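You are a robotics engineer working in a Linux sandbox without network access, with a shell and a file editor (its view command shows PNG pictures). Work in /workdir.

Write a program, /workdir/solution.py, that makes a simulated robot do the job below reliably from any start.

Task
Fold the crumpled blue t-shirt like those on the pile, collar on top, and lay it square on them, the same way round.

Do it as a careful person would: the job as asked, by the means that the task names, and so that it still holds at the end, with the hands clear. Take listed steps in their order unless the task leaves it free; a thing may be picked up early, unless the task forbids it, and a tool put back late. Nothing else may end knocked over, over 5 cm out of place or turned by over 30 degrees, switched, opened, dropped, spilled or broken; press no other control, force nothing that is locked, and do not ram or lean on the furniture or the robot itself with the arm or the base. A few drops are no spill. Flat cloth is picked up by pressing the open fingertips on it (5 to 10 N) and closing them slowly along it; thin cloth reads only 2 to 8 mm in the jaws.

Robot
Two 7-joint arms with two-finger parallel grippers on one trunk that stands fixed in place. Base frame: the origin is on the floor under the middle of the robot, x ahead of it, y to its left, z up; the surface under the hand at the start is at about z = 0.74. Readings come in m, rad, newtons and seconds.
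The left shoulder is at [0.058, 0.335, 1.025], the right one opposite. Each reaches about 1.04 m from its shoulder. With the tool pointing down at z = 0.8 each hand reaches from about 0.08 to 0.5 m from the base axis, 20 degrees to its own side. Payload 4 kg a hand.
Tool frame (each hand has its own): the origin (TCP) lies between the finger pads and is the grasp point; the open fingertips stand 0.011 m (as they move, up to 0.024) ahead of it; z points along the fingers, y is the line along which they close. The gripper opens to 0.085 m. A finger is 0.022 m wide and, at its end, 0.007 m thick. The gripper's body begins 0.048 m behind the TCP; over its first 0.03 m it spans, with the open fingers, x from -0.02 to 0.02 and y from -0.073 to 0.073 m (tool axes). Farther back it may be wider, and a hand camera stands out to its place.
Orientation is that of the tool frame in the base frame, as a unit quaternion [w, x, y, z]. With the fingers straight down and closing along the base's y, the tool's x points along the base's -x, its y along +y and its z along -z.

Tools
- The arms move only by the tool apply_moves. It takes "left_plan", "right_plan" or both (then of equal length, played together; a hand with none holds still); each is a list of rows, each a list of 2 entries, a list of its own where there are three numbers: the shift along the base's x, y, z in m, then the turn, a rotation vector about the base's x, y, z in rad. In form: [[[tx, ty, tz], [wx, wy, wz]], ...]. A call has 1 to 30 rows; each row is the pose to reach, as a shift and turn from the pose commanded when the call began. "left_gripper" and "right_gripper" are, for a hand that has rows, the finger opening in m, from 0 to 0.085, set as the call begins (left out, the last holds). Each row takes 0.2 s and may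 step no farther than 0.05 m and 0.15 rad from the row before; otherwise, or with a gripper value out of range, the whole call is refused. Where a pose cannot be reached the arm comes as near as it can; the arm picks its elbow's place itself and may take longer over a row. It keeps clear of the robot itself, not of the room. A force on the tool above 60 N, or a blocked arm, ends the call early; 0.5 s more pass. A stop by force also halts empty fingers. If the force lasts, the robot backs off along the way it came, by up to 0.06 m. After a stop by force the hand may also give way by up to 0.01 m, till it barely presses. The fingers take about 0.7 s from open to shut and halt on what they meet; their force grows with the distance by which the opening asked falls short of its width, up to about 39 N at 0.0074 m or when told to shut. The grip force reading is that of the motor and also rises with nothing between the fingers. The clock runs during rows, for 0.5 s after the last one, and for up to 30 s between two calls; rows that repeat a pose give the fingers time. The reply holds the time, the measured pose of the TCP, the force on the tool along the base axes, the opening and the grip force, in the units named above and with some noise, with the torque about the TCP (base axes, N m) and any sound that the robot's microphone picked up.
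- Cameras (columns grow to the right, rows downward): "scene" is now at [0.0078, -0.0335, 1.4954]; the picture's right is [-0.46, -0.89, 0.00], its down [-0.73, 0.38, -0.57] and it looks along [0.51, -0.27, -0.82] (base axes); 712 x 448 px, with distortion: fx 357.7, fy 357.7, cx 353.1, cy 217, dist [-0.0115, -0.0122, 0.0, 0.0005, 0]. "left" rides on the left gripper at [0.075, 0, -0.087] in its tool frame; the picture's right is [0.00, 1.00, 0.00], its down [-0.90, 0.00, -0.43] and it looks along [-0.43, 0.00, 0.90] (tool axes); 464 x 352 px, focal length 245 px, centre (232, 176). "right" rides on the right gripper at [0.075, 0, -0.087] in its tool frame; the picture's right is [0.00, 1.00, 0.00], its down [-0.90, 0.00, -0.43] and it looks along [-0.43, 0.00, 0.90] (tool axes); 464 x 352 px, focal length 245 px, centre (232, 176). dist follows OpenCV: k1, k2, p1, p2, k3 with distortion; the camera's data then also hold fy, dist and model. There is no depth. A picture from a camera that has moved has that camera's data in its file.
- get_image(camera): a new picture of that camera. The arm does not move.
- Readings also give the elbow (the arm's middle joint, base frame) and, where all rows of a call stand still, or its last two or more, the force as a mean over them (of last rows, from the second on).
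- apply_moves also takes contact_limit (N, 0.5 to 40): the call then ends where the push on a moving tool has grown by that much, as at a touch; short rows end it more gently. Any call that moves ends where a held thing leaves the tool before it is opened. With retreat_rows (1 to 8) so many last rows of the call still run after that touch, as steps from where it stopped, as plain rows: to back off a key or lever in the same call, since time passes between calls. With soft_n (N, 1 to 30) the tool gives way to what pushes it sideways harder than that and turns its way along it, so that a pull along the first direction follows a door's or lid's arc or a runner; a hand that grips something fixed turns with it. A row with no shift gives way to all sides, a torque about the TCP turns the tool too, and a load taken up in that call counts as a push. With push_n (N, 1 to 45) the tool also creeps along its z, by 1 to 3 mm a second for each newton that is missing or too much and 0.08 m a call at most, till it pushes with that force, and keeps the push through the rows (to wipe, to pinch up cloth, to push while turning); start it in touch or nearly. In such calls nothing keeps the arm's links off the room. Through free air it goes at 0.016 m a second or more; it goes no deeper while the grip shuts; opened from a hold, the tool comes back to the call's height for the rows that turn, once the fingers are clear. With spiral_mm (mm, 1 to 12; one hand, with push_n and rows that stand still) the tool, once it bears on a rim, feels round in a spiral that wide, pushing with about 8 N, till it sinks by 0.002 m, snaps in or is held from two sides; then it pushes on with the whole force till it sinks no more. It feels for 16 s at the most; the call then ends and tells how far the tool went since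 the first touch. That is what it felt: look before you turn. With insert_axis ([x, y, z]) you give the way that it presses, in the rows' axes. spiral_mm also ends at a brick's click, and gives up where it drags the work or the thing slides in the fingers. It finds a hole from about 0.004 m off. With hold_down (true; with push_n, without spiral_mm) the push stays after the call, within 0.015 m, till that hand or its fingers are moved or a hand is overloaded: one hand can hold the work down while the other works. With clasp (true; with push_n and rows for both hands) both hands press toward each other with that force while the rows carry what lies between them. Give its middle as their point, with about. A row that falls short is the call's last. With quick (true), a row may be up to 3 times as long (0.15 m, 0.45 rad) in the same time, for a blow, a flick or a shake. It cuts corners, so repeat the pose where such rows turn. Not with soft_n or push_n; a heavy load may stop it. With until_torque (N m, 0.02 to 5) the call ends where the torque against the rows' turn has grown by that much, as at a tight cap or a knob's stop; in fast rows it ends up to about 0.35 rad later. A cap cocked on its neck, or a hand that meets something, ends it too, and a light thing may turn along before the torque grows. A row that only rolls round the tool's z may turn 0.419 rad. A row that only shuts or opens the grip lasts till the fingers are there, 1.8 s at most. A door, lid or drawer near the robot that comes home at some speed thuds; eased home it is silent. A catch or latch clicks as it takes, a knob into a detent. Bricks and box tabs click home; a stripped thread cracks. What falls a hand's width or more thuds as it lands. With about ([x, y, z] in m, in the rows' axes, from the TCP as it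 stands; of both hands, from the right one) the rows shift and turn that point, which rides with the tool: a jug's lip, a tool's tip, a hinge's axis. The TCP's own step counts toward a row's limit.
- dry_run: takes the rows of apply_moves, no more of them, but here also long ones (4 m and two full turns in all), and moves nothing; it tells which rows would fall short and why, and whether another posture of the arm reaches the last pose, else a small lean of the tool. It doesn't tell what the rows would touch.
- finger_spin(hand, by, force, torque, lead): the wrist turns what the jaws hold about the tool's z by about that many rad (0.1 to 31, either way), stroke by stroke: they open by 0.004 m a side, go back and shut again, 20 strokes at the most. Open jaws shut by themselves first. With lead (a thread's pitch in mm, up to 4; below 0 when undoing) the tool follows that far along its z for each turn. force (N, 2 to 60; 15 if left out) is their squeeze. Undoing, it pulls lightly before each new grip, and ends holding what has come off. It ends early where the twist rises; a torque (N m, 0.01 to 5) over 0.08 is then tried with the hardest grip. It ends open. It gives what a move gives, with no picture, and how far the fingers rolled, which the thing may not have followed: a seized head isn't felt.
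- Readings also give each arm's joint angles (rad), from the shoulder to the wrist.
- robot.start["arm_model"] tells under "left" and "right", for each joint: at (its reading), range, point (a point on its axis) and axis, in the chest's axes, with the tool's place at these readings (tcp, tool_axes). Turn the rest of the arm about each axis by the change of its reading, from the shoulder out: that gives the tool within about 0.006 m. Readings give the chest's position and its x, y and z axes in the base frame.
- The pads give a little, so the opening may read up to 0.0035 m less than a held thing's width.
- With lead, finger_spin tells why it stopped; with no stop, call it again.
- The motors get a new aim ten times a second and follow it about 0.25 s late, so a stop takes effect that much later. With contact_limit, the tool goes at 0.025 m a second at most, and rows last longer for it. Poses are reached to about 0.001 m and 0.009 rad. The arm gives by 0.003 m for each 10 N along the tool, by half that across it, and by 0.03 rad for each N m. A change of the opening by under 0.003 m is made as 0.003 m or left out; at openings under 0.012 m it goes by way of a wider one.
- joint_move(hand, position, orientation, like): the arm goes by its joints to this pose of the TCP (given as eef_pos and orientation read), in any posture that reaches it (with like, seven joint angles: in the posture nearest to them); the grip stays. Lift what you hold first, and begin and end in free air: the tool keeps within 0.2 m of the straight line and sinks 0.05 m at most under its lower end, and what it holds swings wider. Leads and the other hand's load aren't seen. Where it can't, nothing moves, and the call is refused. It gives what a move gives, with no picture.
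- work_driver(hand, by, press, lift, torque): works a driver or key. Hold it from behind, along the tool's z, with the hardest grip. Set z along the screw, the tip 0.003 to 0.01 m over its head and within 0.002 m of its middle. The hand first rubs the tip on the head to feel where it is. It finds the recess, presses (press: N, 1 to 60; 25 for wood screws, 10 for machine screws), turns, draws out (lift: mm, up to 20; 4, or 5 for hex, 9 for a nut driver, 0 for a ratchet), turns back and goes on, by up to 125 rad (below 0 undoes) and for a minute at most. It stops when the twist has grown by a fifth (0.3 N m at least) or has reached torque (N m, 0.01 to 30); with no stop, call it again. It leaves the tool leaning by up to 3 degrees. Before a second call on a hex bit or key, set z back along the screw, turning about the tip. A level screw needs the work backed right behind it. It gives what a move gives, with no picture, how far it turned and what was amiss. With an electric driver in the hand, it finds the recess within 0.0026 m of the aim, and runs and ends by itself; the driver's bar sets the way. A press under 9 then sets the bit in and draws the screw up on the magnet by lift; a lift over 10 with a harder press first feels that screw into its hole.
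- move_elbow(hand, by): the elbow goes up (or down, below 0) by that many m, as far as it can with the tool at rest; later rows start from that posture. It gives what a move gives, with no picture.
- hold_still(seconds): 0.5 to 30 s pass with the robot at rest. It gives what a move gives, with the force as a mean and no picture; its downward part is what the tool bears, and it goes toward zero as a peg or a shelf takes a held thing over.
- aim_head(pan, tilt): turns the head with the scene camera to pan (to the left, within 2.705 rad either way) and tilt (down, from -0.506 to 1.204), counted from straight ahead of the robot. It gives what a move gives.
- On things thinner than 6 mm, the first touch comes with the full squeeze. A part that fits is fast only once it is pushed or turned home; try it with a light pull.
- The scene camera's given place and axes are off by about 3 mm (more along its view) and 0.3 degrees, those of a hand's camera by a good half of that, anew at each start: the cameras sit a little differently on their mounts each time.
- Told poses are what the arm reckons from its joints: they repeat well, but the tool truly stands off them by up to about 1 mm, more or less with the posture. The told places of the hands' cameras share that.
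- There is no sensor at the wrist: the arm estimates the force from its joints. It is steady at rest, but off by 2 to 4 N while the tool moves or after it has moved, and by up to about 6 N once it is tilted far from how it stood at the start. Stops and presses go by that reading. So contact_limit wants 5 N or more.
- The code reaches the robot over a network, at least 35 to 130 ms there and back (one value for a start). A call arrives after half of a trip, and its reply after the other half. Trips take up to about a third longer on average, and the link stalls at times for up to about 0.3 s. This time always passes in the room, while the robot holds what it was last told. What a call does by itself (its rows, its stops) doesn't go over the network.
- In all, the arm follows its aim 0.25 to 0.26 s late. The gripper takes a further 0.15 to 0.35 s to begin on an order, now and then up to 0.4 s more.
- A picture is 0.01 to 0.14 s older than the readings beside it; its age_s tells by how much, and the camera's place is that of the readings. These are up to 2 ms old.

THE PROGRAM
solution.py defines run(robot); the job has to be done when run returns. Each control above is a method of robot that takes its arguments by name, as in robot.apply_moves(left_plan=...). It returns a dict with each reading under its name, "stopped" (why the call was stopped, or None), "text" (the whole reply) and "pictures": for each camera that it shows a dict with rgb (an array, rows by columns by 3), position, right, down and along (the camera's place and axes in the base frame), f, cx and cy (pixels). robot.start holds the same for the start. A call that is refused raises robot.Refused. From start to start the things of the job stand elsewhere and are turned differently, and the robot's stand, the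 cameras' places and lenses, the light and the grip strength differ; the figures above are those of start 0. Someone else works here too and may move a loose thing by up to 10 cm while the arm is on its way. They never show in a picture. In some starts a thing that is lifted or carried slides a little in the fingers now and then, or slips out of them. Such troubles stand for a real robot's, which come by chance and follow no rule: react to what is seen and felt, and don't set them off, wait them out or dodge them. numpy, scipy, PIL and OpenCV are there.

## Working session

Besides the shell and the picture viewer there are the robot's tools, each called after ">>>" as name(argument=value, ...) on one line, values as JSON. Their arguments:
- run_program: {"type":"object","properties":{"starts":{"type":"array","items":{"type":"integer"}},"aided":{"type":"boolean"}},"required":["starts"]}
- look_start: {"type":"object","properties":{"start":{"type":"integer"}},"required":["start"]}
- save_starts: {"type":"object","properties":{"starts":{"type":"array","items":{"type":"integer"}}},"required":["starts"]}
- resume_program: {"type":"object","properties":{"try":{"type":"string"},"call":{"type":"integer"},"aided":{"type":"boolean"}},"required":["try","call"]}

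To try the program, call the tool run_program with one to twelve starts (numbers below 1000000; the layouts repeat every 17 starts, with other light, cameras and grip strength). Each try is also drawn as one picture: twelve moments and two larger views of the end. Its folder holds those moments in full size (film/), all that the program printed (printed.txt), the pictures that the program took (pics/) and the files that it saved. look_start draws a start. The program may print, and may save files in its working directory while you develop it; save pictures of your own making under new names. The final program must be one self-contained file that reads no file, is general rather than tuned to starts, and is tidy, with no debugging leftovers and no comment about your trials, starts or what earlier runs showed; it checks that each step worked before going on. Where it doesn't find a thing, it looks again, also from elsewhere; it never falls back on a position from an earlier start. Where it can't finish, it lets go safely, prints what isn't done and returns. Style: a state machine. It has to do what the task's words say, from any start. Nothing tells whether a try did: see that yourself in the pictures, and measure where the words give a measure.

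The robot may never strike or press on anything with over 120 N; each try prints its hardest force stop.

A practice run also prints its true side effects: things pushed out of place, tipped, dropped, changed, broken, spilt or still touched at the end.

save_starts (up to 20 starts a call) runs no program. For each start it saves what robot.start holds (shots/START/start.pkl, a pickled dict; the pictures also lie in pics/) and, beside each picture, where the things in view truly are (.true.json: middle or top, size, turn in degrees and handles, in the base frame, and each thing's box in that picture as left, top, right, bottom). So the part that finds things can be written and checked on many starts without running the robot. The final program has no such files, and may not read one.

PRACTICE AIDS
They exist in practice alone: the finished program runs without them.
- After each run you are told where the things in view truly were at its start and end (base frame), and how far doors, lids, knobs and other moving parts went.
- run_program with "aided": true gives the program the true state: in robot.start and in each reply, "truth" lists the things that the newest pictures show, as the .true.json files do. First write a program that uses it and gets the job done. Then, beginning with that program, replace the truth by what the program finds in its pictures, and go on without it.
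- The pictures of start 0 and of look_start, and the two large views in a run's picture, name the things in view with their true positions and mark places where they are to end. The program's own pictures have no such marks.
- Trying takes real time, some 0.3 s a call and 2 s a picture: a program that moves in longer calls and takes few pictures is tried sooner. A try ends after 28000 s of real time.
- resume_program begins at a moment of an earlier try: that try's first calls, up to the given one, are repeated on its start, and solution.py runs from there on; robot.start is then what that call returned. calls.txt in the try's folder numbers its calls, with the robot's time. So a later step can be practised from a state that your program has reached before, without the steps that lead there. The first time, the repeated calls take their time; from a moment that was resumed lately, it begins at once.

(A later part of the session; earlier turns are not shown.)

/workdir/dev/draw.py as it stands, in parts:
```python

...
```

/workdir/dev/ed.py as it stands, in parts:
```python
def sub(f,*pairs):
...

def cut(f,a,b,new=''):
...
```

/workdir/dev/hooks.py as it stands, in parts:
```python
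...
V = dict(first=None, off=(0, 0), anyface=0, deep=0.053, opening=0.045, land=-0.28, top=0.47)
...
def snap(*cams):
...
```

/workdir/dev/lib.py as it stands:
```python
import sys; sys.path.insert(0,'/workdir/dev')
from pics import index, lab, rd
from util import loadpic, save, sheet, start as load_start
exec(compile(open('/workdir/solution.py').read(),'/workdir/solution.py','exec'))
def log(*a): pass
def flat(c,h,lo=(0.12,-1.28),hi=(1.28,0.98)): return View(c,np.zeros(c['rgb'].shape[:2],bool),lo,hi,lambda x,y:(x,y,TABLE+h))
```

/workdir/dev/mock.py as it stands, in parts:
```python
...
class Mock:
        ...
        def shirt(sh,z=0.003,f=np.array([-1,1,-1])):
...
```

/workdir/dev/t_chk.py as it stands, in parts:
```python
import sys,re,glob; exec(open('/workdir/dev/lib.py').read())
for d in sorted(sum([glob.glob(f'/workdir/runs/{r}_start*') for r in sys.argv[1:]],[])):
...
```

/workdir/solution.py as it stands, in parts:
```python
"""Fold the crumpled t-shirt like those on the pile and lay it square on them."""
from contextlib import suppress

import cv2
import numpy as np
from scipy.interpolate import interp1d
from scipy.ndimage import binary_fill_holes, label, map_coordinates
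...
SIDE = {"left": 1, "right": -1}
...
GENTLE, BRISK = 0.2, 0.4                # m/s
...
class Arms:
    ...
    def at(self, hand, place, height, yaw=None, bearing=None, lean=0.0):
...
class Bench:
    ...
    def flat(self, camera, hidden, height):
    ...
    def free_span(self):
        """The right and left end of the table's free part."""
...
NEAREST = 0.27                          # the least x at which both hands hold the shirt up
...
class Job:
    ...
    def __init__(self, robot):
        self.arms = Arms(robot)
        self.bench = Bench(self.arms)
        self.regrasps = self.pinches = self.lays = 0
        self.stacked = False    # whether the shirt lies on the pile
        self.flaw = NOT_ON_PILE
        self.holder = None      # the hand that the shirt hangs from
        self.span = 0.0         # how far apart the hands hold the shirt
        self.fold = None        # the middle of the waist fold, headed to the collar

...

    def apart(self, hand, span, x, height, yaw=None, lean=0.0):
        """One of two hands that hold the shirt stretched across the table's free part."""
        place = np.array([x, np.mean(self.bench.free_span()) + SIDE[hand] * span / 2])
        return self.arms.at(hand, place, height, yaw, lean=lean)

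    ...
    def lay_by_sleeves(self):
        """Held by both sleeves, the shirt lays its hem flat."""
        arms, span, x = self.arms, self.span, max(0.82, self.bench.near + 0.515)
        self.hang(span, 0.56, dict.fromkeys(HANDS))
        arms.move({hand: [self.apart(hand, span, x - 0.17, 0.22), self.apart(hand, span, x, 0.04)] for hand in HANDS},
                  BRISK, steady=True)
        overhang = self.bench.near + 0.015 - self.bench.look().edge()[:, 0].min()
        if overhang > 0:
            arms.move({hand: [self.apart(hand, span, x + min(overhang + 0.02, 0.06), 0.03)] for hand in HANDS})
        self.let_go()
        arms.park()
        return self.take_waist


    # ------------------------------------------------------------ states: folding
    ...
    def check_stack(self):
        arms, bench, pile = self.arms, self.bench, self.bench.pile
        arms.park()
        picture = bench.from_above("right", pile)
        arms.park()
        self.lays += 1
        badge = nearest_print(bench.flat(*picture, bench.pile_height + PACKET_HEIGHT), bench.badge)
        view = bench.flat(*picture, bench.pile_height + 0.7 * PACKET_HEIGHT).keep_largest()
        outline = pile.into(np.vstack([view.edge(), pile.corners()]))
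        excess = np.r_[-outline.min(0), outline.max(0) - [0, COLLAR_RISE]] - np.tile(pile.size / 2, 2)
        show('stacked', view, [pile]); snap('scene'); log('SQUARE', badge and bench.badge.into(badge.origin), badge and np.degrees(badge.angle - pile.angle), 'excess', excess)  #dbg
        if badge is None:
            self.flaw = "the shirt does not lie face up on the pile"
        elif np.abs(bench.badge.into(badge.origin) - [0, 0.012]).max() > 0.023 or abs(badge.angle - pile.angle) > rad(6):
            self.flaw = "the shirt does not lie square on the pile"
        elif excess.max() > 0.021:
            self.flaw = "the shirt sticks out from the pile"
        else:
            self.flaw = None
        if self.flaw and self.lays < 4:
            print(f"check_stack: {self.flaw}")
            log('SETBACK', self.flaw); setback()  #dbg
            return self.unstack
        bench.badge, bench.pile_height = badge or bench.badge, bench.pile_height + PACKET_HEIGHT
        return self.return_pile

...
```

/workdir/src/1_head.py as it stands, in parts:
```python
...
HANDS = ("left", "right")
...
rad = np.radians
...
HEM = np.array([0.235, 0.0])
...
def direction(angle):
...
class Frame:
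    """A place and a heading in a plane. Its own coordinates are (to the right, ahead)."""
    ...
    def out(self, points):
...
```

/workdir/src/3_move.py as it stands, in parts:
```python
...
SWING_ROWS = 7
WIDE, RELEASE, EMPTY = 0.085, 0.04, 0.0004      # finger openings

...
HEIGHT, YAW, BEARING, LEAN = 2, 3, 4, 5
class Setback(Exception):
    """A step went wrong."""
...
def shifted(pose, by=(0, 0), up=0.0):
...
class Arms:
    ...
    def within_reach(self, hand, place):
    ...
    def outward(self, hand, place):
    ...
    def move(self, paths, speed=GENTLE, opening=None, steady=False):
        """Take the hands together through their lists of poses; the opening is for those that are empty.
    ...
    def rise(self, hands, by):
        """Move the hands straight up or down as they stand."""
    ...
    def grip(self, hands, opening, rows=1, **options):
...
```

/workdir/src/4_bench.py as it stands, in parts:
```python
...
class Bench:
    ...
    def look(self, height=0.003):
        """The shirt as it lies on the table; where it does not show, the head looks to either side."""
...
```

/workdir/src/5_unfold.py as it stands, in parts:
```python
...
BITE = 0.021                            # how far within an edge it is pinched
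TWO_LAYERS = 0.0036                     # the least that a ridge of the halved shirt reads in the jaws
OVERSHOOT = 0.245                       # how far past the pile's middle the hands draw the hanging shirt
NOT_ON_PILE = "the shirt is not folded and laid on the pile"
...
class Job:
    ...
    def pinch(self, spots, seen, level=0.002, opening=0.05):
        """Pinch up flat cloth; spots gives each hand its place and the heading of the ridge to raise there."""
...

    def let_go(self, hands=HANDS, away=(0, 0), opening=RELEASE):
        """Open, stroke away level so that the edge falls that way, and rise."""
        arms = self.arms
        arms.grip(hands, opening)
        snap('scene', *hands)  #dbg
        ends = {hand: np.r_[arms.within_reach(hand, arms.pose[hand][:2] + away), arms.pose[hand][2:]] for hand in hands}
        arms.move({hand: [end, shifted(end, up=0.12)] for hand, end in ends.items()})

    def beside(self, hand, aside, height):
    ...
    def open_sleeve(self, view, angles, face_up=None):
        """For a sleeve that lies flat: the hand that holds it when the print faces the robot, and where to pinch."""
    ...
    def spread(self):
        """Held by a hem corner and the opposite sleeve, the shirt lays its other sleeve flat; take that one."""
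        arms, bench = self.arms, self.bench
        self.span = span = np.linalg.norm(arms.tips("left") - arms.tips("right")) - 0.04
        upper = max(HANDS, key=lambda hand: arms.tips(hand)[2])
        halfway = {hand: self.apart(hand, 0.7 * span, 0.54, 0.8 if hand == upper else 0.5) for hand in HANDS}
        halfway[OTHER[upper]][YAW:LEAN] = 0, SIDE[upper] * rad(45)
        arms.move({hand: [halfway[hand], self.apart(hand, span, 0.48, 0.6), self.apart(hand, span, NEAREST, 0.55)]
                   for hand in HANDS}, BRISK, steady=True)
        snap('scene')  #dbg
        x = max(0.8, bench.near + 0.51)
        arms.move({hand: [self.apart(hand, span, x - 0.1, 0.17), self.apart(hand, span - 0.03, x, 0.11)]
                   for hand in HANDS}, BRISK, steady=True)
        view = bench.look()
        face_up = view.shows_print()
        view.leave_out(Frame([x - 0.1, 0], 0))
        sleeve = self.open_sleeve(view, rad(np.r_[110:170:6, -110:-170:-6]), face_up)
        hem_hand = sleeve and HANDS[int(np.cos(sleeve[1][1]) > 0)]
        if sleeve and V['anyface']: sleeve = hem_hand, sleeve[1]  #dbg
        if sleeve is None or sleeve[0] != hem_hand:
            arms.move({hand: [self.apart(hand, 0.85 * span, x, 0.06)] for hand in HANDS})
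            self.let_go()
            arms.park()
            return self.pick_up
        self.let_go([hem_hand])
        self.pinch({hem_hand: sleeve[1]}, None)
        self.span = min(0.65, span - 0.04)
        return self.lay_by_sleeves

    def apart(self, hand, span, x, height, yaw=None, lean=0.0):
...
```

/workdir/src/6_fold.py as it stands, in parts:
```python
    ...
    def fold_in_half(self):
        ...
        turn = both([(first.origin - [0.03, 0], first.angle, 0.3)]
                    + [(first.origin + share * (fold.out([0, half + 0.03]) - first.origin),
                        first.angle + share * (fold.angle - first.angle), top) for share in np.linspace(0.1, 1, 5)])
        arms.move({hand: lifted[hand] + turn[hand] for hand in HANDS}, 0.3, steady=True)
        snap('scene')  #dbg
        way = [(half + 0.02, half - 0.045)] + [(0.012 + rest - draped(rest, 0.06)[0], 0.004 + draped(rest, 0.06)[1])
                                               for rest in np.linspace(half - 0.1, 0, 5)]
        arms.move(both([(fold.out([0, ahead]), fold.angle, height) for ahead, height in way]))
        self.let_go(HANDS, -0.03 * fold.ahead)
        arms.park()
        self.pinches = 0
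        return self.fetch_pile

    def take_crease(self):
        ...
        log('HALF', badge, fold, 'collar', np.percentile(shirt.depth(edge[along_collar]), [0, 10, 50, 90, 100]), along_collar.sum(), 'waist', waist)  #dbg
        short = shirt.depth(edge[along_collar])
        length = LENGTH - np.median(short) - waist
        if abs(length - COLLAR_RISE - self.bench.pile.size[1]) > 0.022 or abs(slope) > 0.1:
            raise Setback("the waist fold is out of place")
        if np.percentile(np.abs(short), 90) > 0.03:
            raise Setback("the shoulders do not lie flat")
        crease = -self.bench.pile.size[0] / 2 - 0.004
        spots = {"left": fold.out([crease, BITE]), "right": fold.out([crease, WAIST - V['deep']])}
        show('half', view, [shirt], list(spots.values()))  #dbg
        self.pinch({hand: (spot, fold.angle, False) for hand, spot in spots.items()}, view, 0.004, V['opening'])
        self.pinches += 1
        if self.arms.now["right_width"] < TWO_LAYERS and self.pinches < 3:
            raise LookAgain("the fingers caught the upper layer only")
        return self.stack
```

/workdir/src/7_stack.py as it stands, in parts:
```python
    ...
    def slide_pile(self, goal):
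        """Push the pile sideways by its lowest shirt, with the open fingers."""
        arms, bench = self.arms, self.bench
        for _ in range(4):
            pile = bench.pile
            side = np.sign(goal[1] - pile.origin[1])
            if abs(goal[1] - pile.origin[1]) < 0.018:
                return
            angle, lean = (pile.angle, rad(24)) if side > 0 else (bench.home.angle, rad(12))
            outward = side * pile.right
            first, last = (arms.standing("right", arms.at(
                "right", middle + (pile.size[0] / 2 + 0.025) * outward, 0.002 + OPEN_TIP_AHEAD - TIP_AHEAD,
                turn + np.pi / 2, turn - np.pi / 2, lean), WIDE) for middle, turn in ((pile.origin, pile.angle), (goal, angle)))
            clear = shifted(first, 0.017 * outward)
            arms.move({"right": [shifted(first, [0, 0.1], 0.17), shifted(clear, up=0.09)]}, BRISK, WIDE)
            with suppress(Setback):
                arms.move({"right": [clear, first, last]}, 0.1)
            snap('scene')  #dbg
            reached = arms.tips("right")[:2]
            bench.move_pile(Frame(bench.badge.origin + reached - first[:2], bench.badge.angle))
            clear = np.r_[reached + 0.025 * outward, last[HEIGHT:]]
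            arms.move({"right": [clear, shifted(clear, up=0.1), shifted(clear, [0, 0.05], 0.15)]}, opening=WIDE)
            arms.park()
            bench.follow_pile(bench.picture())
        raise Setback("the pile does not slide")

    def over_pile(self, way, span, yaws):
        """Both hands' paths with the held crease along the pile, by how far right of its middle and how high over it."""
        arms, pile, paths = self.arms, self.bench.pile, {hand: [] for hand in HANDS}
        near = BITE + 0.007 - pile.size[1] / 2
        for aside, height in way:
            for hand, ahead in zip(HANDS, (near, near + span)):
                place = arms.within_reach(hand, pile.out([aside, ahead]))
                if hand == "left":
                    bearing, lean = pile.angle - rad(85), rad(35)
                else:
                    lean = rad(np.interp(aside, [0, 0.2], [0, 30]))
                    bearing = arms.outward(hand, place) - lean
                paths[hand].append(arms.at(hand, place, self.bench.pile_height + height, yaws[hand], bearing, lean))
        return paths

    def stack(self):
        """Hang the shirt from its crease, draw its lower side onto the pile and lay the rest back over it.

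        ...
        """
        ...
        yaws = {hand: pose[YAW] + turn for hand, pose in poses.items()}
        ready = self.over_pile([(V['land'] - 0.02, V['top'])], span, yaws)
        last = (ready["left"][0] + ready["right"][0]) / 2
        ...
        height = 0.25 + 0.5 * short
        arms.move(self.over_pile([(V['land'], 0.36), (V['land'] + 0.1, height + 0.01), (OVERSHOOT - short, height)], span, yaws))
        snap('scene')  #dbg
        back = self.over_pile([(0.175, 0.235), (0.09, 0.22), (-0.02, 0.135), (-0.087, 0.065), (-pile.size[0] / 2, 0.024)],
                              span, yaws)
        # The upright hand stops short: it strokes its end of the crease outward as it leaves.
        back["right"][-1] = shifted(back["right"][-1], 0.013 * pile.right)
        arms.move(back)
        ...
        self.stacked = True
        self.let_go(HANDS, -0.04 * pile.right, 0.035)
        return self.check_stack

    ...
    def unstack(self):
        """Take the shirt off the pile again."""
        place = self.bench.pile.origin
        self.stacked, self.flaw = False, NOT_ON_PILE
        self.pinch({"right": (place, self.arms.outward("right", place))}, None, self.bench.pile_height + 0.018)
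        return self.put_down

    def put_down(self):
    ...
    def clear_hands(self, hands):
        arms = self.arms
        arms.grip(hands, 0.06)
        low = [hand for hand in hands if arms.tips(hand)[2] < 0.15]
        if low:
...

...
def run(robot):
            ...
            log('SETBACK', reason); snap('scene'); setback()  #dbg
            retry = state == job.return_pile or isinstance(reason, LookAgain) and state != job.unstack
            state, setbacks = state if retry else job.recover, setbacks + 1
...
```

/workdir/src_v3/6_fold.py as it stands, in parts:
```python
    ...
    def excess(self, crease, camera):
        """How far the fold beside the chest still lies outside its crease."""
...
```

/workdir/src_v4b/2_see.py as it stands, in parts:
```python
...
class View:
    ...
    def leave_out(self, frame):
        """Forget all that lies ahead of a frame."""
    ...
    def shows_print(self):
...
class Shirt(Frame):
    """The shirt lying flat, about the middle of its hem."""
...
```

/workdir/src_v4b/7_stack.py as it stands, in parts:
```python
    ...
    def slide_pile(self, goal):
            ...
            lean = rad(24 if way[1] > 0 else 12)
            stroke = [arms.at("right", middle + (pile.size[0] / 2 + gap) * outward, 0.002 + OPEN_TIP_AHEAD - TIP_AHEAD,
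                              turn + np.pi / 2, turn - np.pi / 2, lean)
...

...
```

View /tmp/s.png

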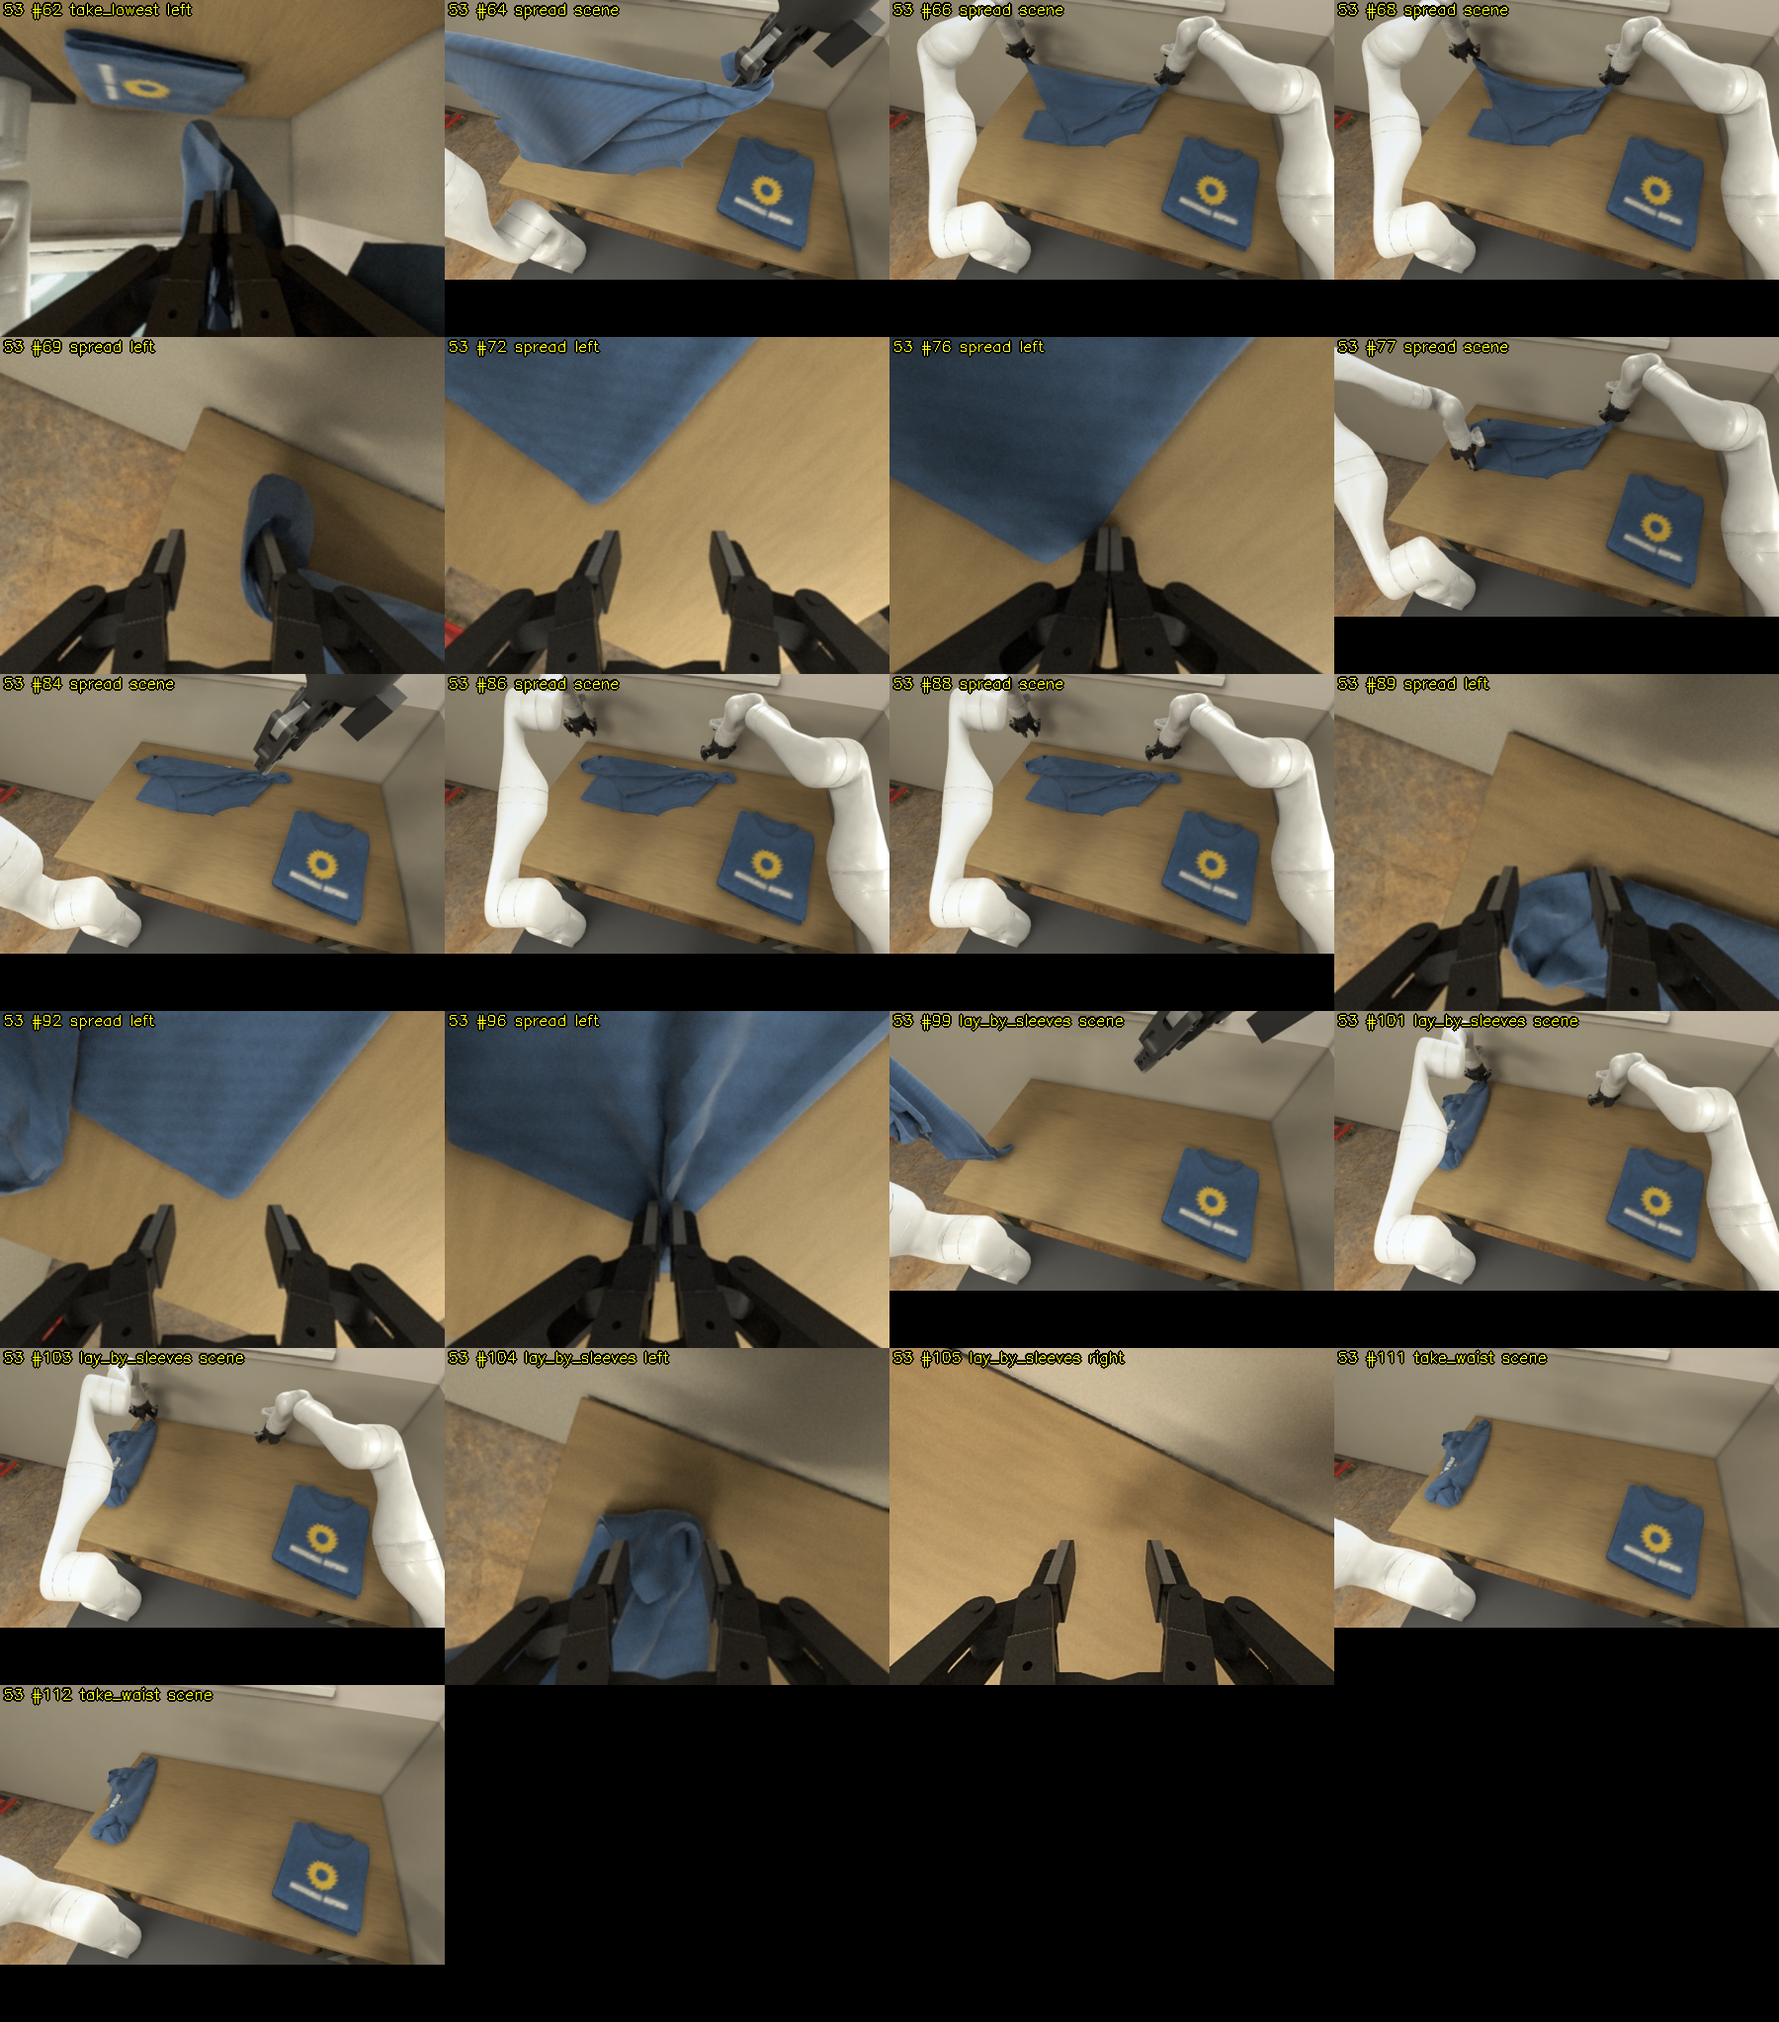

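```bash
cd /workdir && cp -r src src_v5 && cat dev/ed.py | head -30 && cat > /tmp/e1.py <<'EOF'
import sys; sys.path.insert(0,'/workdir/dev')
from ed import *
sub('5',
"TWO_LAYERS = 0.0036 ", "TWO_LAYERS = 0.0042 ",
"OVERSHOOT = 0.245 ", "OVERSHOOT = 0.24  ",
'''    def let_go(self, hands=HANDS, away=(0, 0), opening=RELEASE):
        """Open, stroke away level so that the edge falls that way, and rise."""
        arms = self.arms
        arms.grip(hands, opening)
        snap('scene', *hands)  #dbg
        ends = {hand: np.r_[arms.within_reach(hand, arms.pose[hand][:2] + away), arms.pose[hand][2:]] for hand in hands}
        arms.move({hand: [end, shifted(end, up=0.12)] for hand, end in ends.items()})
''',
'''    def let_go(self, hands=HANDS):
        """Open, and draw the fingers back out of cloth that may lie over them."""
        arms = self.arms
        arms.grip(hands, LOOSE)
        snap('scene', *hands)  #dbg
        arms.move({hand: [shifted(arms.pose[hand], -0.06 * direction(arms.pose[hand][BEARING]), up) for up in (0.04, 0.12)]
                   for hand in hands})

    def leave_fold(self, away, opening):
        """Open a little, stroke away level so that the fold falls that way, and rise."""
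        arms = self.arms
        arms.grip(HANDS, opening)
        snap('scene', *HANDS)  #dbg
        ends = {hand: np.r_[arms.within_reach(hand, pose[:2] + away), pose[2:]] for hand, pose in arms.pose.items()}
        arms.move({hand: [end, shifted(end, up=0.12)] for hand, end in ends.items()})
''',
'''        view = bench.look()
        face_up = view.shows_print()
        view.leave_out(Frame([x - 0.1, 0], 0))
        sleeve = self.open_sleeve(view, rad(np.r_[110:170:6, -110:-170:-6]), face_up)
        hem_hand''', '''        sleeve = self.laid_sleeve(x - 0.1)
        hem_hand''',
'''        self.pinch({hem_hand: sleeve[1]}, None)
        self.span = min(0.65, span - 0.04)
        return self.lay_by_sleeves
''', '''        again = self.laid_sleeve(x - 0.1)
        if again and np.linalg.norm(again[1][0] - sleeve[1][0]) < 0.15:
            sleeve = again
        self.pinch({hem_hand: sleeve[1]}, None)
        self.span = min(0.65, span - 0.04)
        return self.lay_by_sleeves

    def laid_sleeve(self, nearer_than):
        view = self.bench.look()
        face_up = view.shows_print()
        view.leave_out(Frame([nearer_than, 0], 0))
        return self.open_sleeve(view, rad(np.r_[110:170:6, -110:-170:-6]), face_up)
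''')
sub('6',
"self.let_go(HANDS, -0.03 * fold.ahead)", "self.leave_fold(-0.03 * fold.ahead, RELEASE)",
"WAIST - V['deep']", "WAIST - 0.053", "V['opening']", "0.055")
sub('3', "WIDE, RELEASE, EMPTY = 0.085, 0.04, 0.0004      # finger openings", "WIDE, LOOSE, RELEASE, EMPTY = 0.085, 0.065, 0.04, 0.0004        # finger openings")
sub('7',
"self.let_go(HANDS, -0.04 * pile.right, 0.035)", "self.leave_fold(-0.04 * pile.right, 0.035)",
"[(V['land'] - 0.02, V['top'])]", "[(-0.3, 0.47)]",
"[(V['land'], 0.36), (V['land'] + 0.1, height + 0.01),", "[(-0.28, 0.36), (-0.18, height + 0.01),",
'''        near = BITE + 0.007 - pile.size[1] / 2
        for aside, height in way:
''', '''        for aside, height in way:
            near = BITE + np.interp(height, [0.03, 0.2], [0.004, 0.014]) - pile.size[1] / 2
''',
"(-pile.size[0] / 2, 0.024)],", "(0.003 - pile.size[0] / 2, 0.024)],",
"0.013 * pile.right", "0.018 * pile.right",
'''            angle, lean = (pile.angle, rad(24)) if side > 0 else (bench.home.angle, rad(12))''',
'''            angle, lean, gap = (pile.angle, rad(24), 0.025) if side > 0 else (bench.home.angle, rad(12), 0.008)''',
"(pile.size[0] / 2 + 0.025) * outward", "(pile.size[0] / 2 + gap) * outward",
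"clear = shifted(first, 0.017 * outward)", "clear = shifted(first, (0.042 - gap) * outward)",
"[shifted(first, [0, 0.1], 0.17), shifted(clear, up=0.09)]", "[shifted(clear, [0, 0.1] - 0.017 * outward, 0.17), shifted(clear, up=0.09)]",
'''        for _ in range(4):
            pile = bench.pile
            side = np.sign(goal[1] - pile.origin[1])
            if abs(goal[1] - pile.origin[1]) < 0.018:
''', '''        for tolerance in (0.018, 0.018, 0.03, 0.03):
            pile = bench.pile
            side = np.sign(goal[1] - pile.origin[1])
            if abs(goal[1] - pile.origin[1]) < tolerance:
''',
'''        """Take the shirt off the pile again."""
        place = self.bench.pile.origin
        self.stacked, self.flaw = False, NOT_ON_PILE
        self.pinch({"right": (place, self.arms.outward("right", place))}, None, self.bench.pile_height + 0.018)
        return self.put_down
''', '''        """Feel over the pile for the loose shirt and take it off."""
        self.stacked, self.flaw, self.holder = False, NOT_ON_PILE, None
        for place in self.bench.pile.out([[0, -0.04], [0, -0.12], [-0.09, -0.05], [0, 0.06]]):
            with suppress(LookAgain):
                self.pinch({"right": (place, self.arms.outward("right", place))}, None, self.bench.pile_height + 0.018)
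                return self.put_down
            self.arms.rise(["right"], 0.1)
        raise Setback("no loose cloth on the pile")
''',
'''        arms.grip(hands, 0.06)
''', '''        shut = [hand for hand in hands if arms.now[hand + "_width"] < RELEASE - 0.01]
        if shut:
            arms.grip(shut, 0.06)
''',
"isinstance(reason, LookAgain) and state != job.unstack", "isinstance(reason, LookAgain) and state != job.spread")
EOF
python /tmp/e1.py; grep -n "V\[" src/*.py; cat dev/t_chk.py | head -40; grep -h SQUARE runs/016_start*/log.txt
```

```text
def sub(f,*pairs):
    import glob
    f=glob.glob('/workdir/src/'+f+'*')[0] if len(f)==1 else f
    s=open(f).read()
    for a,b in zip(pairs[::2],pairs[1::2]):
        assert a in s,(f,a); s=s.replace(a,b)
    open(f,'w').write(s)

def cut(f,a,b,new=''):
    import glob
    f=glob.glob('/workdir/src/'+f+'*')[0]; s=open(f).read(); i=s.index(a); j=s.index(b,i) if b else len(s); open(f,'w').write(s[:i]+new+s[j:])
src/5_unfold.py:123:            hand = self.able_hand(V['first'], middle) if V['first'] else hand; middle += V['off']  #dbg
src/5_unfold.py:233:        if sleeve and V['anyface']: sleeve = hem_hand, sleeve[1]  #dbg
import sys,re,glob; exec(open('/workdir/dev/lib.py').read())
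for d in sorted(sum([glob.glob(f'/workdir/runs/{r}_start*') for r in sys.argv[1:]],[])):
    T=open(d+'/log.txt').read(); I=index(d.split('/')[-1])
    for x in [x for x in I if x[1]=='take_crease' and x[3]=='scene'][:1]:
        v=flat(loadpic(x[4]),0.006); B=[b for b in find_prints(v) if abs(b.angle+1.57)<0.5]
        if not B: print(d[-11:],'no half badge'); continue
        sh=Shirt(B[0].out([0,-BADGE]),B[0].angle); e=v.keep_largest().edge(); a,u=sh.into(e).T; m=(abs(a)<0.13)&(u>BADGE)&(u<0.705)
        print(d[-11:],'collar',np.percentile(sh.depth(e[m]),[0,10,50,90,100]).round(3),m.sum(),'top',u[m].max().round(3))
    for x in [x for x in I if x[1]=='check_stack' and x[3]=='right'][:1]:
        px,py,a=map(float,re.findall(r'TRIAL \S+ <\[\s*(\S+)\s+(\S+?)\s*\] (\S+)',T)[0]); pile=Box([px,py],rad(a),(0.275,0.344))
        v=flat(loadpic(x[4]),0.037+0.024); B=find_prints(v); v=flat(loadpic(x[4]),0.037+0.012); e=v.keep_largest().edge(); u,w=pile.into(e).T
        print('      STACK badge',pile.into(B[0].origin).round(3) if B else None,B and round(np.degrees(B[0].angle-pile.angle),1),'u',u.min().round(3),u.max().round(3),'v',w.min().round(3),w.max().round(3),'sh',w[abs(u)>0.115].max().round(3))
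SQUARE [0.0094, 0.0101] 2.9364 excess [0.0156, 0.0, 0.0054, 0.0029]
SQUARE [0.0095, 0.0147] -4.1636 excess [0.0191, 0.0029, 0.0166, -0.0024]
SQUARE [-0.0007, 0.0194] 1.013 excess [0.0158, 0.0803, -0.0, 0.0021]
SQUARE [0.0113, 0.0077] -5.1024 excess [0.0217, 0.0219, 0.0173, -0.0122]
SQUARE [-0.0006, 0.0138] -3.3489 excess [0.024, 0.0032, 0.0084, -0.002]
SQUARE [0.0045, 0.0091] -3.9842 excess [0.0183, 0.0, 0.0088, -0.0014]
SQUARE [-0.0004, 0.0048] 0.1632 excess [0.0248, 0.0, 0.0126, -0.0042]
SQUARE [0.0055, 0.012] -2.7684 excess [0.0166, 0.0083, 0.003, -0.0046]
SQUARE [0.0037, 0.0084] -2.5149 excess [0.0191, 0.0022, 0.0101, -0.0055]
SQUARE [0.0018, 0.0101] -3.4623 excess [0.0111, 0.0126, 0.0141, -0.008]
```

```bash
cd /workdir && cat > /tmp/e2.py <<'EOF'
import sys; sys.path.insert(0,'/workdir/dev')
from ed import *
sub('7',
"self.stacked, self.flaw, self.holder = False, NOT_ON_PILE, None", "self.stacked, self.flaw = False, NOT_ON_PILE",
'''        raise Setback("no loose cloth on the pile")''', '''        self.holder = None
        raise Setback("no loose cloth on the pile")''',
"elif excess.max() > 0.021:", "elif excess.max() > 0.023:")
cut('5', "    def apart(self", "        arms.move({hand: [self.apart(hand, span, x - 0.17", '''    def apart(self, hand, span, x, height):
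        """One of two hands that hold the shirt stretched across the table's free part."""
        return self.arms.at(hand, np.array([x, np.mean(self.bench.free_span()) + SIDE[hand] * span / 2]), height)

    def lay_by_sleeves(self):
        """Hung by both sleeves and drawn forward, the shirt lays its hem flat."""
        arms, span, x = self.arms, self.span, max(0.82, self.bench.near + 0.515)
        lift = {}
        for hand in HANDS:
            low, high = shifted(arms.pose[hand], up=0.05), self.apart(hand, span, 0.48, 0.51)
            between = self.apart(hand, span - 0.02, (low[0] + 0.6) / 2, 0.3)
            between[1] = (low[1] + high[1]) / 2
            lift[hand] = [low, between, high, self.apart(hand, span, NEAREST, 0.605)]
        arms.move(lift, BRISK, steady=True)
        snap('scene')  #dbg
''')
sub('5', "        return self.take_waist\n\n", "        return self.take_waist\n")
sub('1', '''"""Fold the crumpled t-shirt like those on the pile and lay it square on them."""''',
'''"""Fold the crumpled t-shirt like those on the pile and lay it square on them.

The shirt is passed from hand to hand by its lowest corner until it hangs open, laid flat and folded
at the waist. The pile is slid within reach of both hands, the shirt is laid on it so that both sides
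fold under, and the pile is pushed back to its place.
"""''')
EOF
python /tmp/e2.py; cat dev/build.py; python dev/build.py final; python -m pyflakes solution.py 2>&1 | head; awk 'length>125' solution.py | wc -l; wc -l solution.py; head -5 runs/016_start65/calls.txt | cut -c1-400; cat dev/mock17.sh
```

```text
"""build.py dev '[{variant}, ...]' | final"""
import glob, sys, json, os, shutil
src = ''.join(open(f).read() for f in sorted(glob.glob('/workdir/src/*.py')))
if sys.argv[1] == 'final':
    src = ''.join(l for l in src.splitlines(True) if not l.rstrip().endswith('#dbg'))
else:
    h=open('/workdir/dev/hooks.py').read(); exec(h[h.index('def way'):h.index('V = dict')])
    q = eval(sys.argv[2]) if len(sys.argv) > 2 else []
    shutil.rmtree('/workdir/queue', ignore_errors=True); os.makedirs('/workdir/queue')
    for i, v in enumerate(q): json.dump(v, open(f'/workdir/queue/{i:02d}.json', 'w'))
    src += open('/workdir/dev/draw.py').read() + open('/workdir/dev/hooks.py').read() + f'QUEUE = {q!r}\n'
compile(src, 'solution.py', 'exec'); open('/workdir/solution.py', 'w').write(src); print(len(src.splitlines()), 'lines')
1299 lines
python3.13: No module named pyflakes
3
1299 solution.py
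1 7.7 s joint_move
2 15.8 s joint_move
3 17.0 s aim_head
4 17.1 s get_image
5 18.4 s aim_head
cd /workdir; python dev/build.py dev >/dev/null; (python dev/mock.py "$1" $(seq 0 8) > /tmp/a.txt 2>&1 & M=2 python dev/mock.py "$1" $(seq 9 16) > /tmp/b.txt 2>&1; wait); cat /tmp/a.txt /tmp/b.txt | cut -c1-200
```

```bash
cd /workdir && cat > dev/unused.py <<'EOF'
import ast,collections,builtins
s=open('/workdir/solution.py').read(); t=ast.parse(s)
loads=collections.Counter()
for n in ast.walk(t):
    if isinstance(n,ast.Name) and isinstance(n.ctx,ast.Load): loads[n.id]+=1
    if isinstance(n,ast.Attribute) and isinstance(n.ctx,ast.Load): loads[n.attr]+=1
stores=set()
for n in ast.walk(t):
    nm=None
    if isinstance(n,(ast.FunctionDef,ast.ClassDef)): nm=n.name
    if isinstance(n,ast.Name) and isinstance(n.ctx,ast.Store): nm=n.id
    if isinstance(n,ast.Attribute) and isinstance(n.ctx,ast.Store): nm=n.attr
    if isinstance(n,ast.alias): nm=(n.asname or n.name)
    if isinstance(n,ast.arg): nm=n.arg
    if isinstance(n,ast.ExceptHandler): nm=n.name
    if nm:
        stores.add(nm)
        if not loads[nm] and nm not in('run','__init__','_'): print('unused',nm,n.lineno)
for f in ast.walk(t):
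    if isinstance(f,ast.FunctionDef):
        L={n.id for n in ast.walk(f) if isinstance(n,ast.Name) and isinstance(n.ctx,ast.Load)}
        S={n.id for n in ast.walk(f) if isinstance(n,ast.Name) and isinstance(n.ctx,ast.Store)}|{a.arg for a in f.args.args}
        for x in S-L-{'_','self'}: print('local unused',f.name,x)
for n in ast.walk(t):
    if isinstance(n,ast.Name) and n.id not in stores and not hasattr(builtins,n.id): print('undefined',n.id,n.lineno)
for i,l in enumerate(s.splitlines(),1):
    if len(l)>120: print('long',i,len(l))
EOF
python dev/unused.py; time bash dev/mock17.sh "dict(setbacks=3)"
```

```text
long 422 124
long 699 130
long 745 125
long 803 123
long 833 125
long 901 125
long 907 121
long 1033 123
long 1053 124
long 1132 128
long 1134 122
long 1146 121
long 1177 125
long 1184 129
long 1205 121
+[0.04,0]-Frame([0,0],a).out(HEM*[-way,1]),a); shirt(sh)
                                                           ~^^^^^^^^^^^^^^
KeyError: 'right'

START 0 time 62 last spread
+[0.04,0]-Frame([0,0],a).out(HEM*[-way,1]),a); shirt(sh)
                                                           ~^^^^^^^^^^^^^^
KeyError: 'right'

START 1 time 64 last spread take_lr
+[0.04,0]-Frame([0,0],a).out(HEM*[-way,1]),a); shirt(sh)
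                                                           ~^^^^^^^^^^^^^^
KeyError: 'right'

START 2 time 66 last spread take_lr
     survey HEAD 0.034 14 right
+[0.04,0]-Frame([0,0],a).out(HEM*[-way,1]),a); shirt(sh)
                                                           ~^^^^^^^^^^^^^^
KeyError: 'right'

START 3 time 62 last spread
]+[0.04,0]-Frame([0,0],a).out(HEM*[-way,1]),a); shirt(sh)
                                                           ~^^^^^^^^^^^^^^
KeyError: 'left'

START 4 time 62 last spread
]+[0.04,0]-Frame([0,0],a).out(HEM*[-way,1]),a); shirt(sh)
                                                           ~^^^^^^^^^^^^^^
KeyError: 'left'

START 5 time 65 last spread surveyr
+[0.04,0]-Frame([0,0],a).out(HEM*[-way,1]),a); shirt(sh)
                                                           ~^^^^^^^^^^^^^^
KeyError: 'right'

START 6 time 64 last spread take_lr
]+[0.04,0]-Frame([0,0],a).out(HEM*[-way,1]),a); shirt(sh)
                                                           ~^^^^^^^^^^^^^^
KeyError: 'left'

START 7 time 62 last spread
]+[0.04,0]-Frame([0,0],a).out(HEM*[-way,1]),a); shirt(sh)
                                                           ~^^^^^^^^^^^^^^
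KeyError: 'left'

START 8 time 62 last spread
]+[0.04,0]-Frame([0,0],a).out(HEM*[-way,1]),a); shirt(sh)
                                                           ~^^^^^^^^^^^^^^
KeyError: 'left'

START 9 time 63 last spread
]+[0.04,0]-Frame([0,0],a).out(HEM*[-way,1]),a); shirt(sh)
                                                           ~^^^^^^^^^^^^^^
KeyError: 'left'

START 10 time 62 last spread
]+[0.04,0]-Frame([0,0],a).out(HEM*[-way,1]),a); shirt(sh)
                                                           ~^^^^^^^^^^^^^^
KeyError: 'left'

START 11 time 62 last spread
+[0.04,0]-Frame([0,0],a).out(HEM*[-way,1]),a); shirt(sh)
                                                           ~^^^^^^^^^^^^^^
KeyError: 'right'

START 12 time 62 last spread
]+[0.04,0]-Frame([0,0],a).out(HEM*[-way,1]),a); shirt(sh)
                                                           ~^^^^^^^^^^^^^^
KeyError: 'left'

START 13 time 62 last spread
]+[0.04,0]-Frame([0,0],a).out(HEM*[-way,1]),a); shirt(sh)
                                                           ~^^^^^^^^^^^^^^
KeyError: 'left'

START 14 time 62 last spread
+[0.04,0]-Frame([0,0],a).out(HEM*[-way,1]),a); shirt(sh)
                                                           ~^^^^^^^^^^^^^^
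KeyError: 'right'

START 15 time 64 last spread take_lr
+[0.04,0]-Frame([0,0],a).out(HEM*[-way,1]),a); shirt(sh)
                                                           ~^^^^^^^^^^^^^^
KeyError: 'right'

START 16 time 62 last spread
real	0m28.691s
user	0m49.753s
sys	0m4.291s
```

```bash
cd /workdir && grep -n -B6 -A4 "0.04,0\]-Frame" dev/mock.py | cut -c1-260
```

```text
83-        if st in('survey','pick_up'): poly([s.x0+.17,s.yl-.58]+0.11*direction(np.arange(0,6.28,.3)).T,0.01,blue)
84-        elif st=='take_lowest':
85-            t=max(T.values(),key=lambda t:t[2]); L=([0.33+0.1*(len(str(s.x0))%3)]+[0.62]*V.get('extra',0)+[0.75]*9)[job.regrasps]; m=np.zeros(im.shape[:2],np.uint8)
86-            for z in np.arange(t[2]-L+0.02,t[2],0.01): draw_ball(m,c,np.r_[t[:2]+[0.02,-0.02],z+TABLE],0.02)
87-            im[m>0]=blue
88-        elif st=='spread':
89:            way=1 if s.yl>0.37 else -1; a=way*rad(139.5); sh=Shirt(T[HANDS[way>0]][:2]+[0.04,0]-Frame([0,0],a).out(HEM*[-way,1]),a); shirt(sh)
90-        elif st in('take_waist','lay_by_sleeves'): shirt(Shirt([max(0.82,s.x0+0.515)-0.46,np.mean(job.bench.free_span())],0))
91-        elif st in('fetch_pile','take_crease'): sh=Shirt(job.fold.out([0,-0.322]),job.fold.angle); shirt(sh,0.006,np.array([-.3,.3,.322])); badge(Frame(sh.out([0,.46]),sh.angle),0.006)
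92-        if V.get('pics'): cv2.imwrite(f"m{G['n']+1:03d}.png",np.where(job.arms.silhouette(c)[...,None],im//2+120,im)[...,::-1])
93-        c['rgb']=im; r=s.rep(); r['pictures']={camera:c}; return r
```

```bash
cd /workdir && python - <<'EOF'
import sys; sys.path.insert(0,'/workdir/dev')
from ed import *
sub('dev/mock.py',"sh=Shirt(T[HANDS[way>0]][:2]+[0.04,0]-Frame([0,0],a).out(HEM*[-way,1]),a); shirt(sh)","s.sh=Shirt(T[HANDS[way>0]][:2]+[0.04,0]-Frame([0,0],a).out(HEM*[-way,1]),a) if len(T)==2 else s.sh; shirt(s.sh)")
EOF
time bash dev/mock17.sh "dict(setbacks=3)"; python dev/mock.py "dict(setbacks=4,bad=1,fail=('stack',3,'right'))" 9 2 | cut -c1-200
```

```text
take_crease: the fingers caught the upper layer only
take_crease: the fingers caught the upper layer only
START 0 time 259 last return_pile
take_crease: the fingers caught the upper layer only
take_crease: the fingers caught the upper layer only
START 1 time 254 last return_pile take_lr
take_crease: the fingers caught the upper layer only
take_crease: the fingers caught the upper layer only
START 2 time 270 last return_pile take_lr fetch_r returnr
     survey HEAD 0.034 14 right
     fold_in_half ARMS<5cm 0.031 67 [0, 2]
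     stack SILL<5cm 0.021 110 right
take_crease: the fingers caught the upper layer only
take_crease: the fingers caught the upper layer only
START 3 time 270 last return_pile returnr
     stack ARMS<5cm 0.011 104 [3, 2]
take_crease: the fingers caught the upper layer only
take_crease: the fingers caught the upper layer only
START 4 time 264 last return_pile
take_crease: the fingers caught the upper layer only
take_crease: the fingers caught the upper layer only
START 5 time 274 last return_pile surveyr fold_il
     fetch_pile WALL<5cm 0.015 72 [ 0.46 -1.02  0.78  0.02]
take_crease: the fingers caught the upper layer only
take_crease: the fingers caught the upper layer only
START 6 time 262 last return_pile take_lr returnr
     stack SILL<5cm 0.016 105 right
take_crease: the fingers caught the upper layer only
take_crease: the fingers caught the upper layer only
START 7 time 263 last return_pile
take_crease: the fingers caught the upper layer only
take_crease: the fingers caught the upper layer only
START 8 time 269 last return_pile fold_il
take_crease: the fingers caught the upper layer only
take_crease: the fingers caught the upper layer only
START 9 time 266 last return_pile fold_il
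take_crease: the fingers caught the upper layer only
take_crease: the fingers caught the upper layer only
START 10 time 267 last return_pile returnr
take_crease: the fingers caught the upper layer only
take_crease: the fingers caught the upper layer only
START 11 time 264 last return_pile fold_il
take_crease: the fingers caught the upper layer only
take_crease: the fingers caught the upper layer only
START 12 time 258 last return_pile
take_crease: the fingers caught the upper layer only
take_crease: the fingers caught the upper layer only
START 13 time 269 last return_pile stackl returnr
take_crease: the fingers caught the upper layer only
take_crease: the fingers caught the upper layer only
START 14 time 262 last return_pile fold_il
take_crease: the fingers caught the upper layer only
take_crease: the fingers caught the upper layer only
START 15 time 263 last return_pile take_lr returnr
     fetch_pile WALL<5cm 0.011 69 [ 0.66 -0.56  0.84  0.02]
     stack SILL<5cm 0.015 105 right
take_crease: the fingers caught the upper layer only
take_crease: the fingers caught the upper layer only
START 16 time 253 last return_pile
     lay_by_sleeves BACK 0.011 46 left
take_crease: the fingers caught the upper layer only
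take_crease: the fingers caught the upper layer only
stack: injected
take_crease: the fingers caught the upper layer only
take_crease: the fingers caught the upper layer only
START 9 time 435 last take_crease fold_il fold_il
take_crease: the fingers caught the upper layer only
take_crease: the fingers caught the upper layer only
stack: injected
take_crease: the fingers caught the upper layer only
take_crease: the fingers caught the upper layer only
START 2 time 443 last take_crease take_lr fetch_r returnr take_lr fetch_r
     survey HEAD 0.034 14 right
     fold_in_half ARMS<5cm 0.033 178 [0, 2]
     stack SILL<5cm 0.021 110 right
     recover SILL<5cm 0.04 111 right
real	1m8.071s
user	2m2.475s
sys	0m4.202s
```

```bash
cd /workdir && grep -n "0.004" dev/mock.py | cut -c1-200; grep -n -v '#dbg' src/*.py | awk -F: '{l=$0; sub(/^[^:]*:[^:]*:/,"",l); if (length(l)>120) print $0}'
```

```text
48:            if h+'_gripper' in k: s.t+=2.5*(n==1); s.w[h]=max(k[h+'_gripper'],0.004)
src/3_move.py:100:                    [[0, 0.025, -0.07], [0, gap + 0.015, -0.04], [0, gap + 0.01, -0.03], [0, gap + 0.007, 0.019 - gap / 4]])
src/4_bench.py:100:        if badge and (np.linalg.norm(badge.origin - self.badge.origin) > 0.005 or abs(badge.angle - self.badge.angle) > rad(1.5)):
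src/4_bench.py:147:        if whole and np.linalg.norm(badge.origin - expected.origin) < 0.14 and abs(wrap(badge.angle - expected.angle)) < 0.7:
src/5_unfold.py:57:        arms.move({hand: [shifted(arms.pose[hand], -0.06 * direction(arms.pose[hand][BEARING]), up) for up in (0.04, 0.12)]
src/5_unfold.py:88:        self.arms.move({holder: [self.arms.pose[holder], self.aloft(holder, place, 0.45), self.aloft(holder, place, height)],
src/5_unfold.py:158:        if corner is None or shirt.agreement(edge) < 0.5 or np.linalg.norm(corner - tip) > 0.04 or not self.on_table(corner):
src/5_unfold.py:164:        return bench.near - 0.015 < place[0] < min(bench.far - 0.08, 0.9) and bench.right < place[1] < bench.left + 0.005
src/6_fold.py:21:        self.pinch({hand: (spot, shirt.angle - SIDE[hand] * rad(72)) for hand, spot in spots.items()}, view, opening=0.045)
src/6_fold.py:41:                    spot, yaw = Frame(place, angle).out([-SIDE[hand] * span / 2, 0]), poses[hand][YAW] + angle - first.angle
src/7_stack.py:32:                turn + np.pi / 2, turn - np.pi / 2, lean), WIDE) for middle, turn in ((pile.origin, pile.angle), (goal, angle)))
src/7_stack.py:34:            arms.move({"right": [shifted(clear, [0, 0.1] - 0.017 * outward, 0.17), shifted(clear, up=0.09)]}, BRISK, WIDE)
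src/7_stack.py:47:        """Both hands' paths with the held crease along the pile, by how far right of its middle and how high over it."""
src/7_stack.py:78:                paths[hand].append(arms.at(hand, place, height, poses[hand][YAW] + share * turn, bearing, share * end[LEAN]))
src/7_stack.py:87:        back = self.over_pile([(0.175, 0.235), (0.09, 0.22), (-0.02, 0.135), (-0.087, 0.065), (0.003 - pile.size[0] / 2, 0.024)],
src/7_stack.py:110:        elif np.abs(bench.badge.into(badge.origin) - [0, 0.012]).max() > 0.023 or abs(badge.angle - pile.angle) > rad(6):
```

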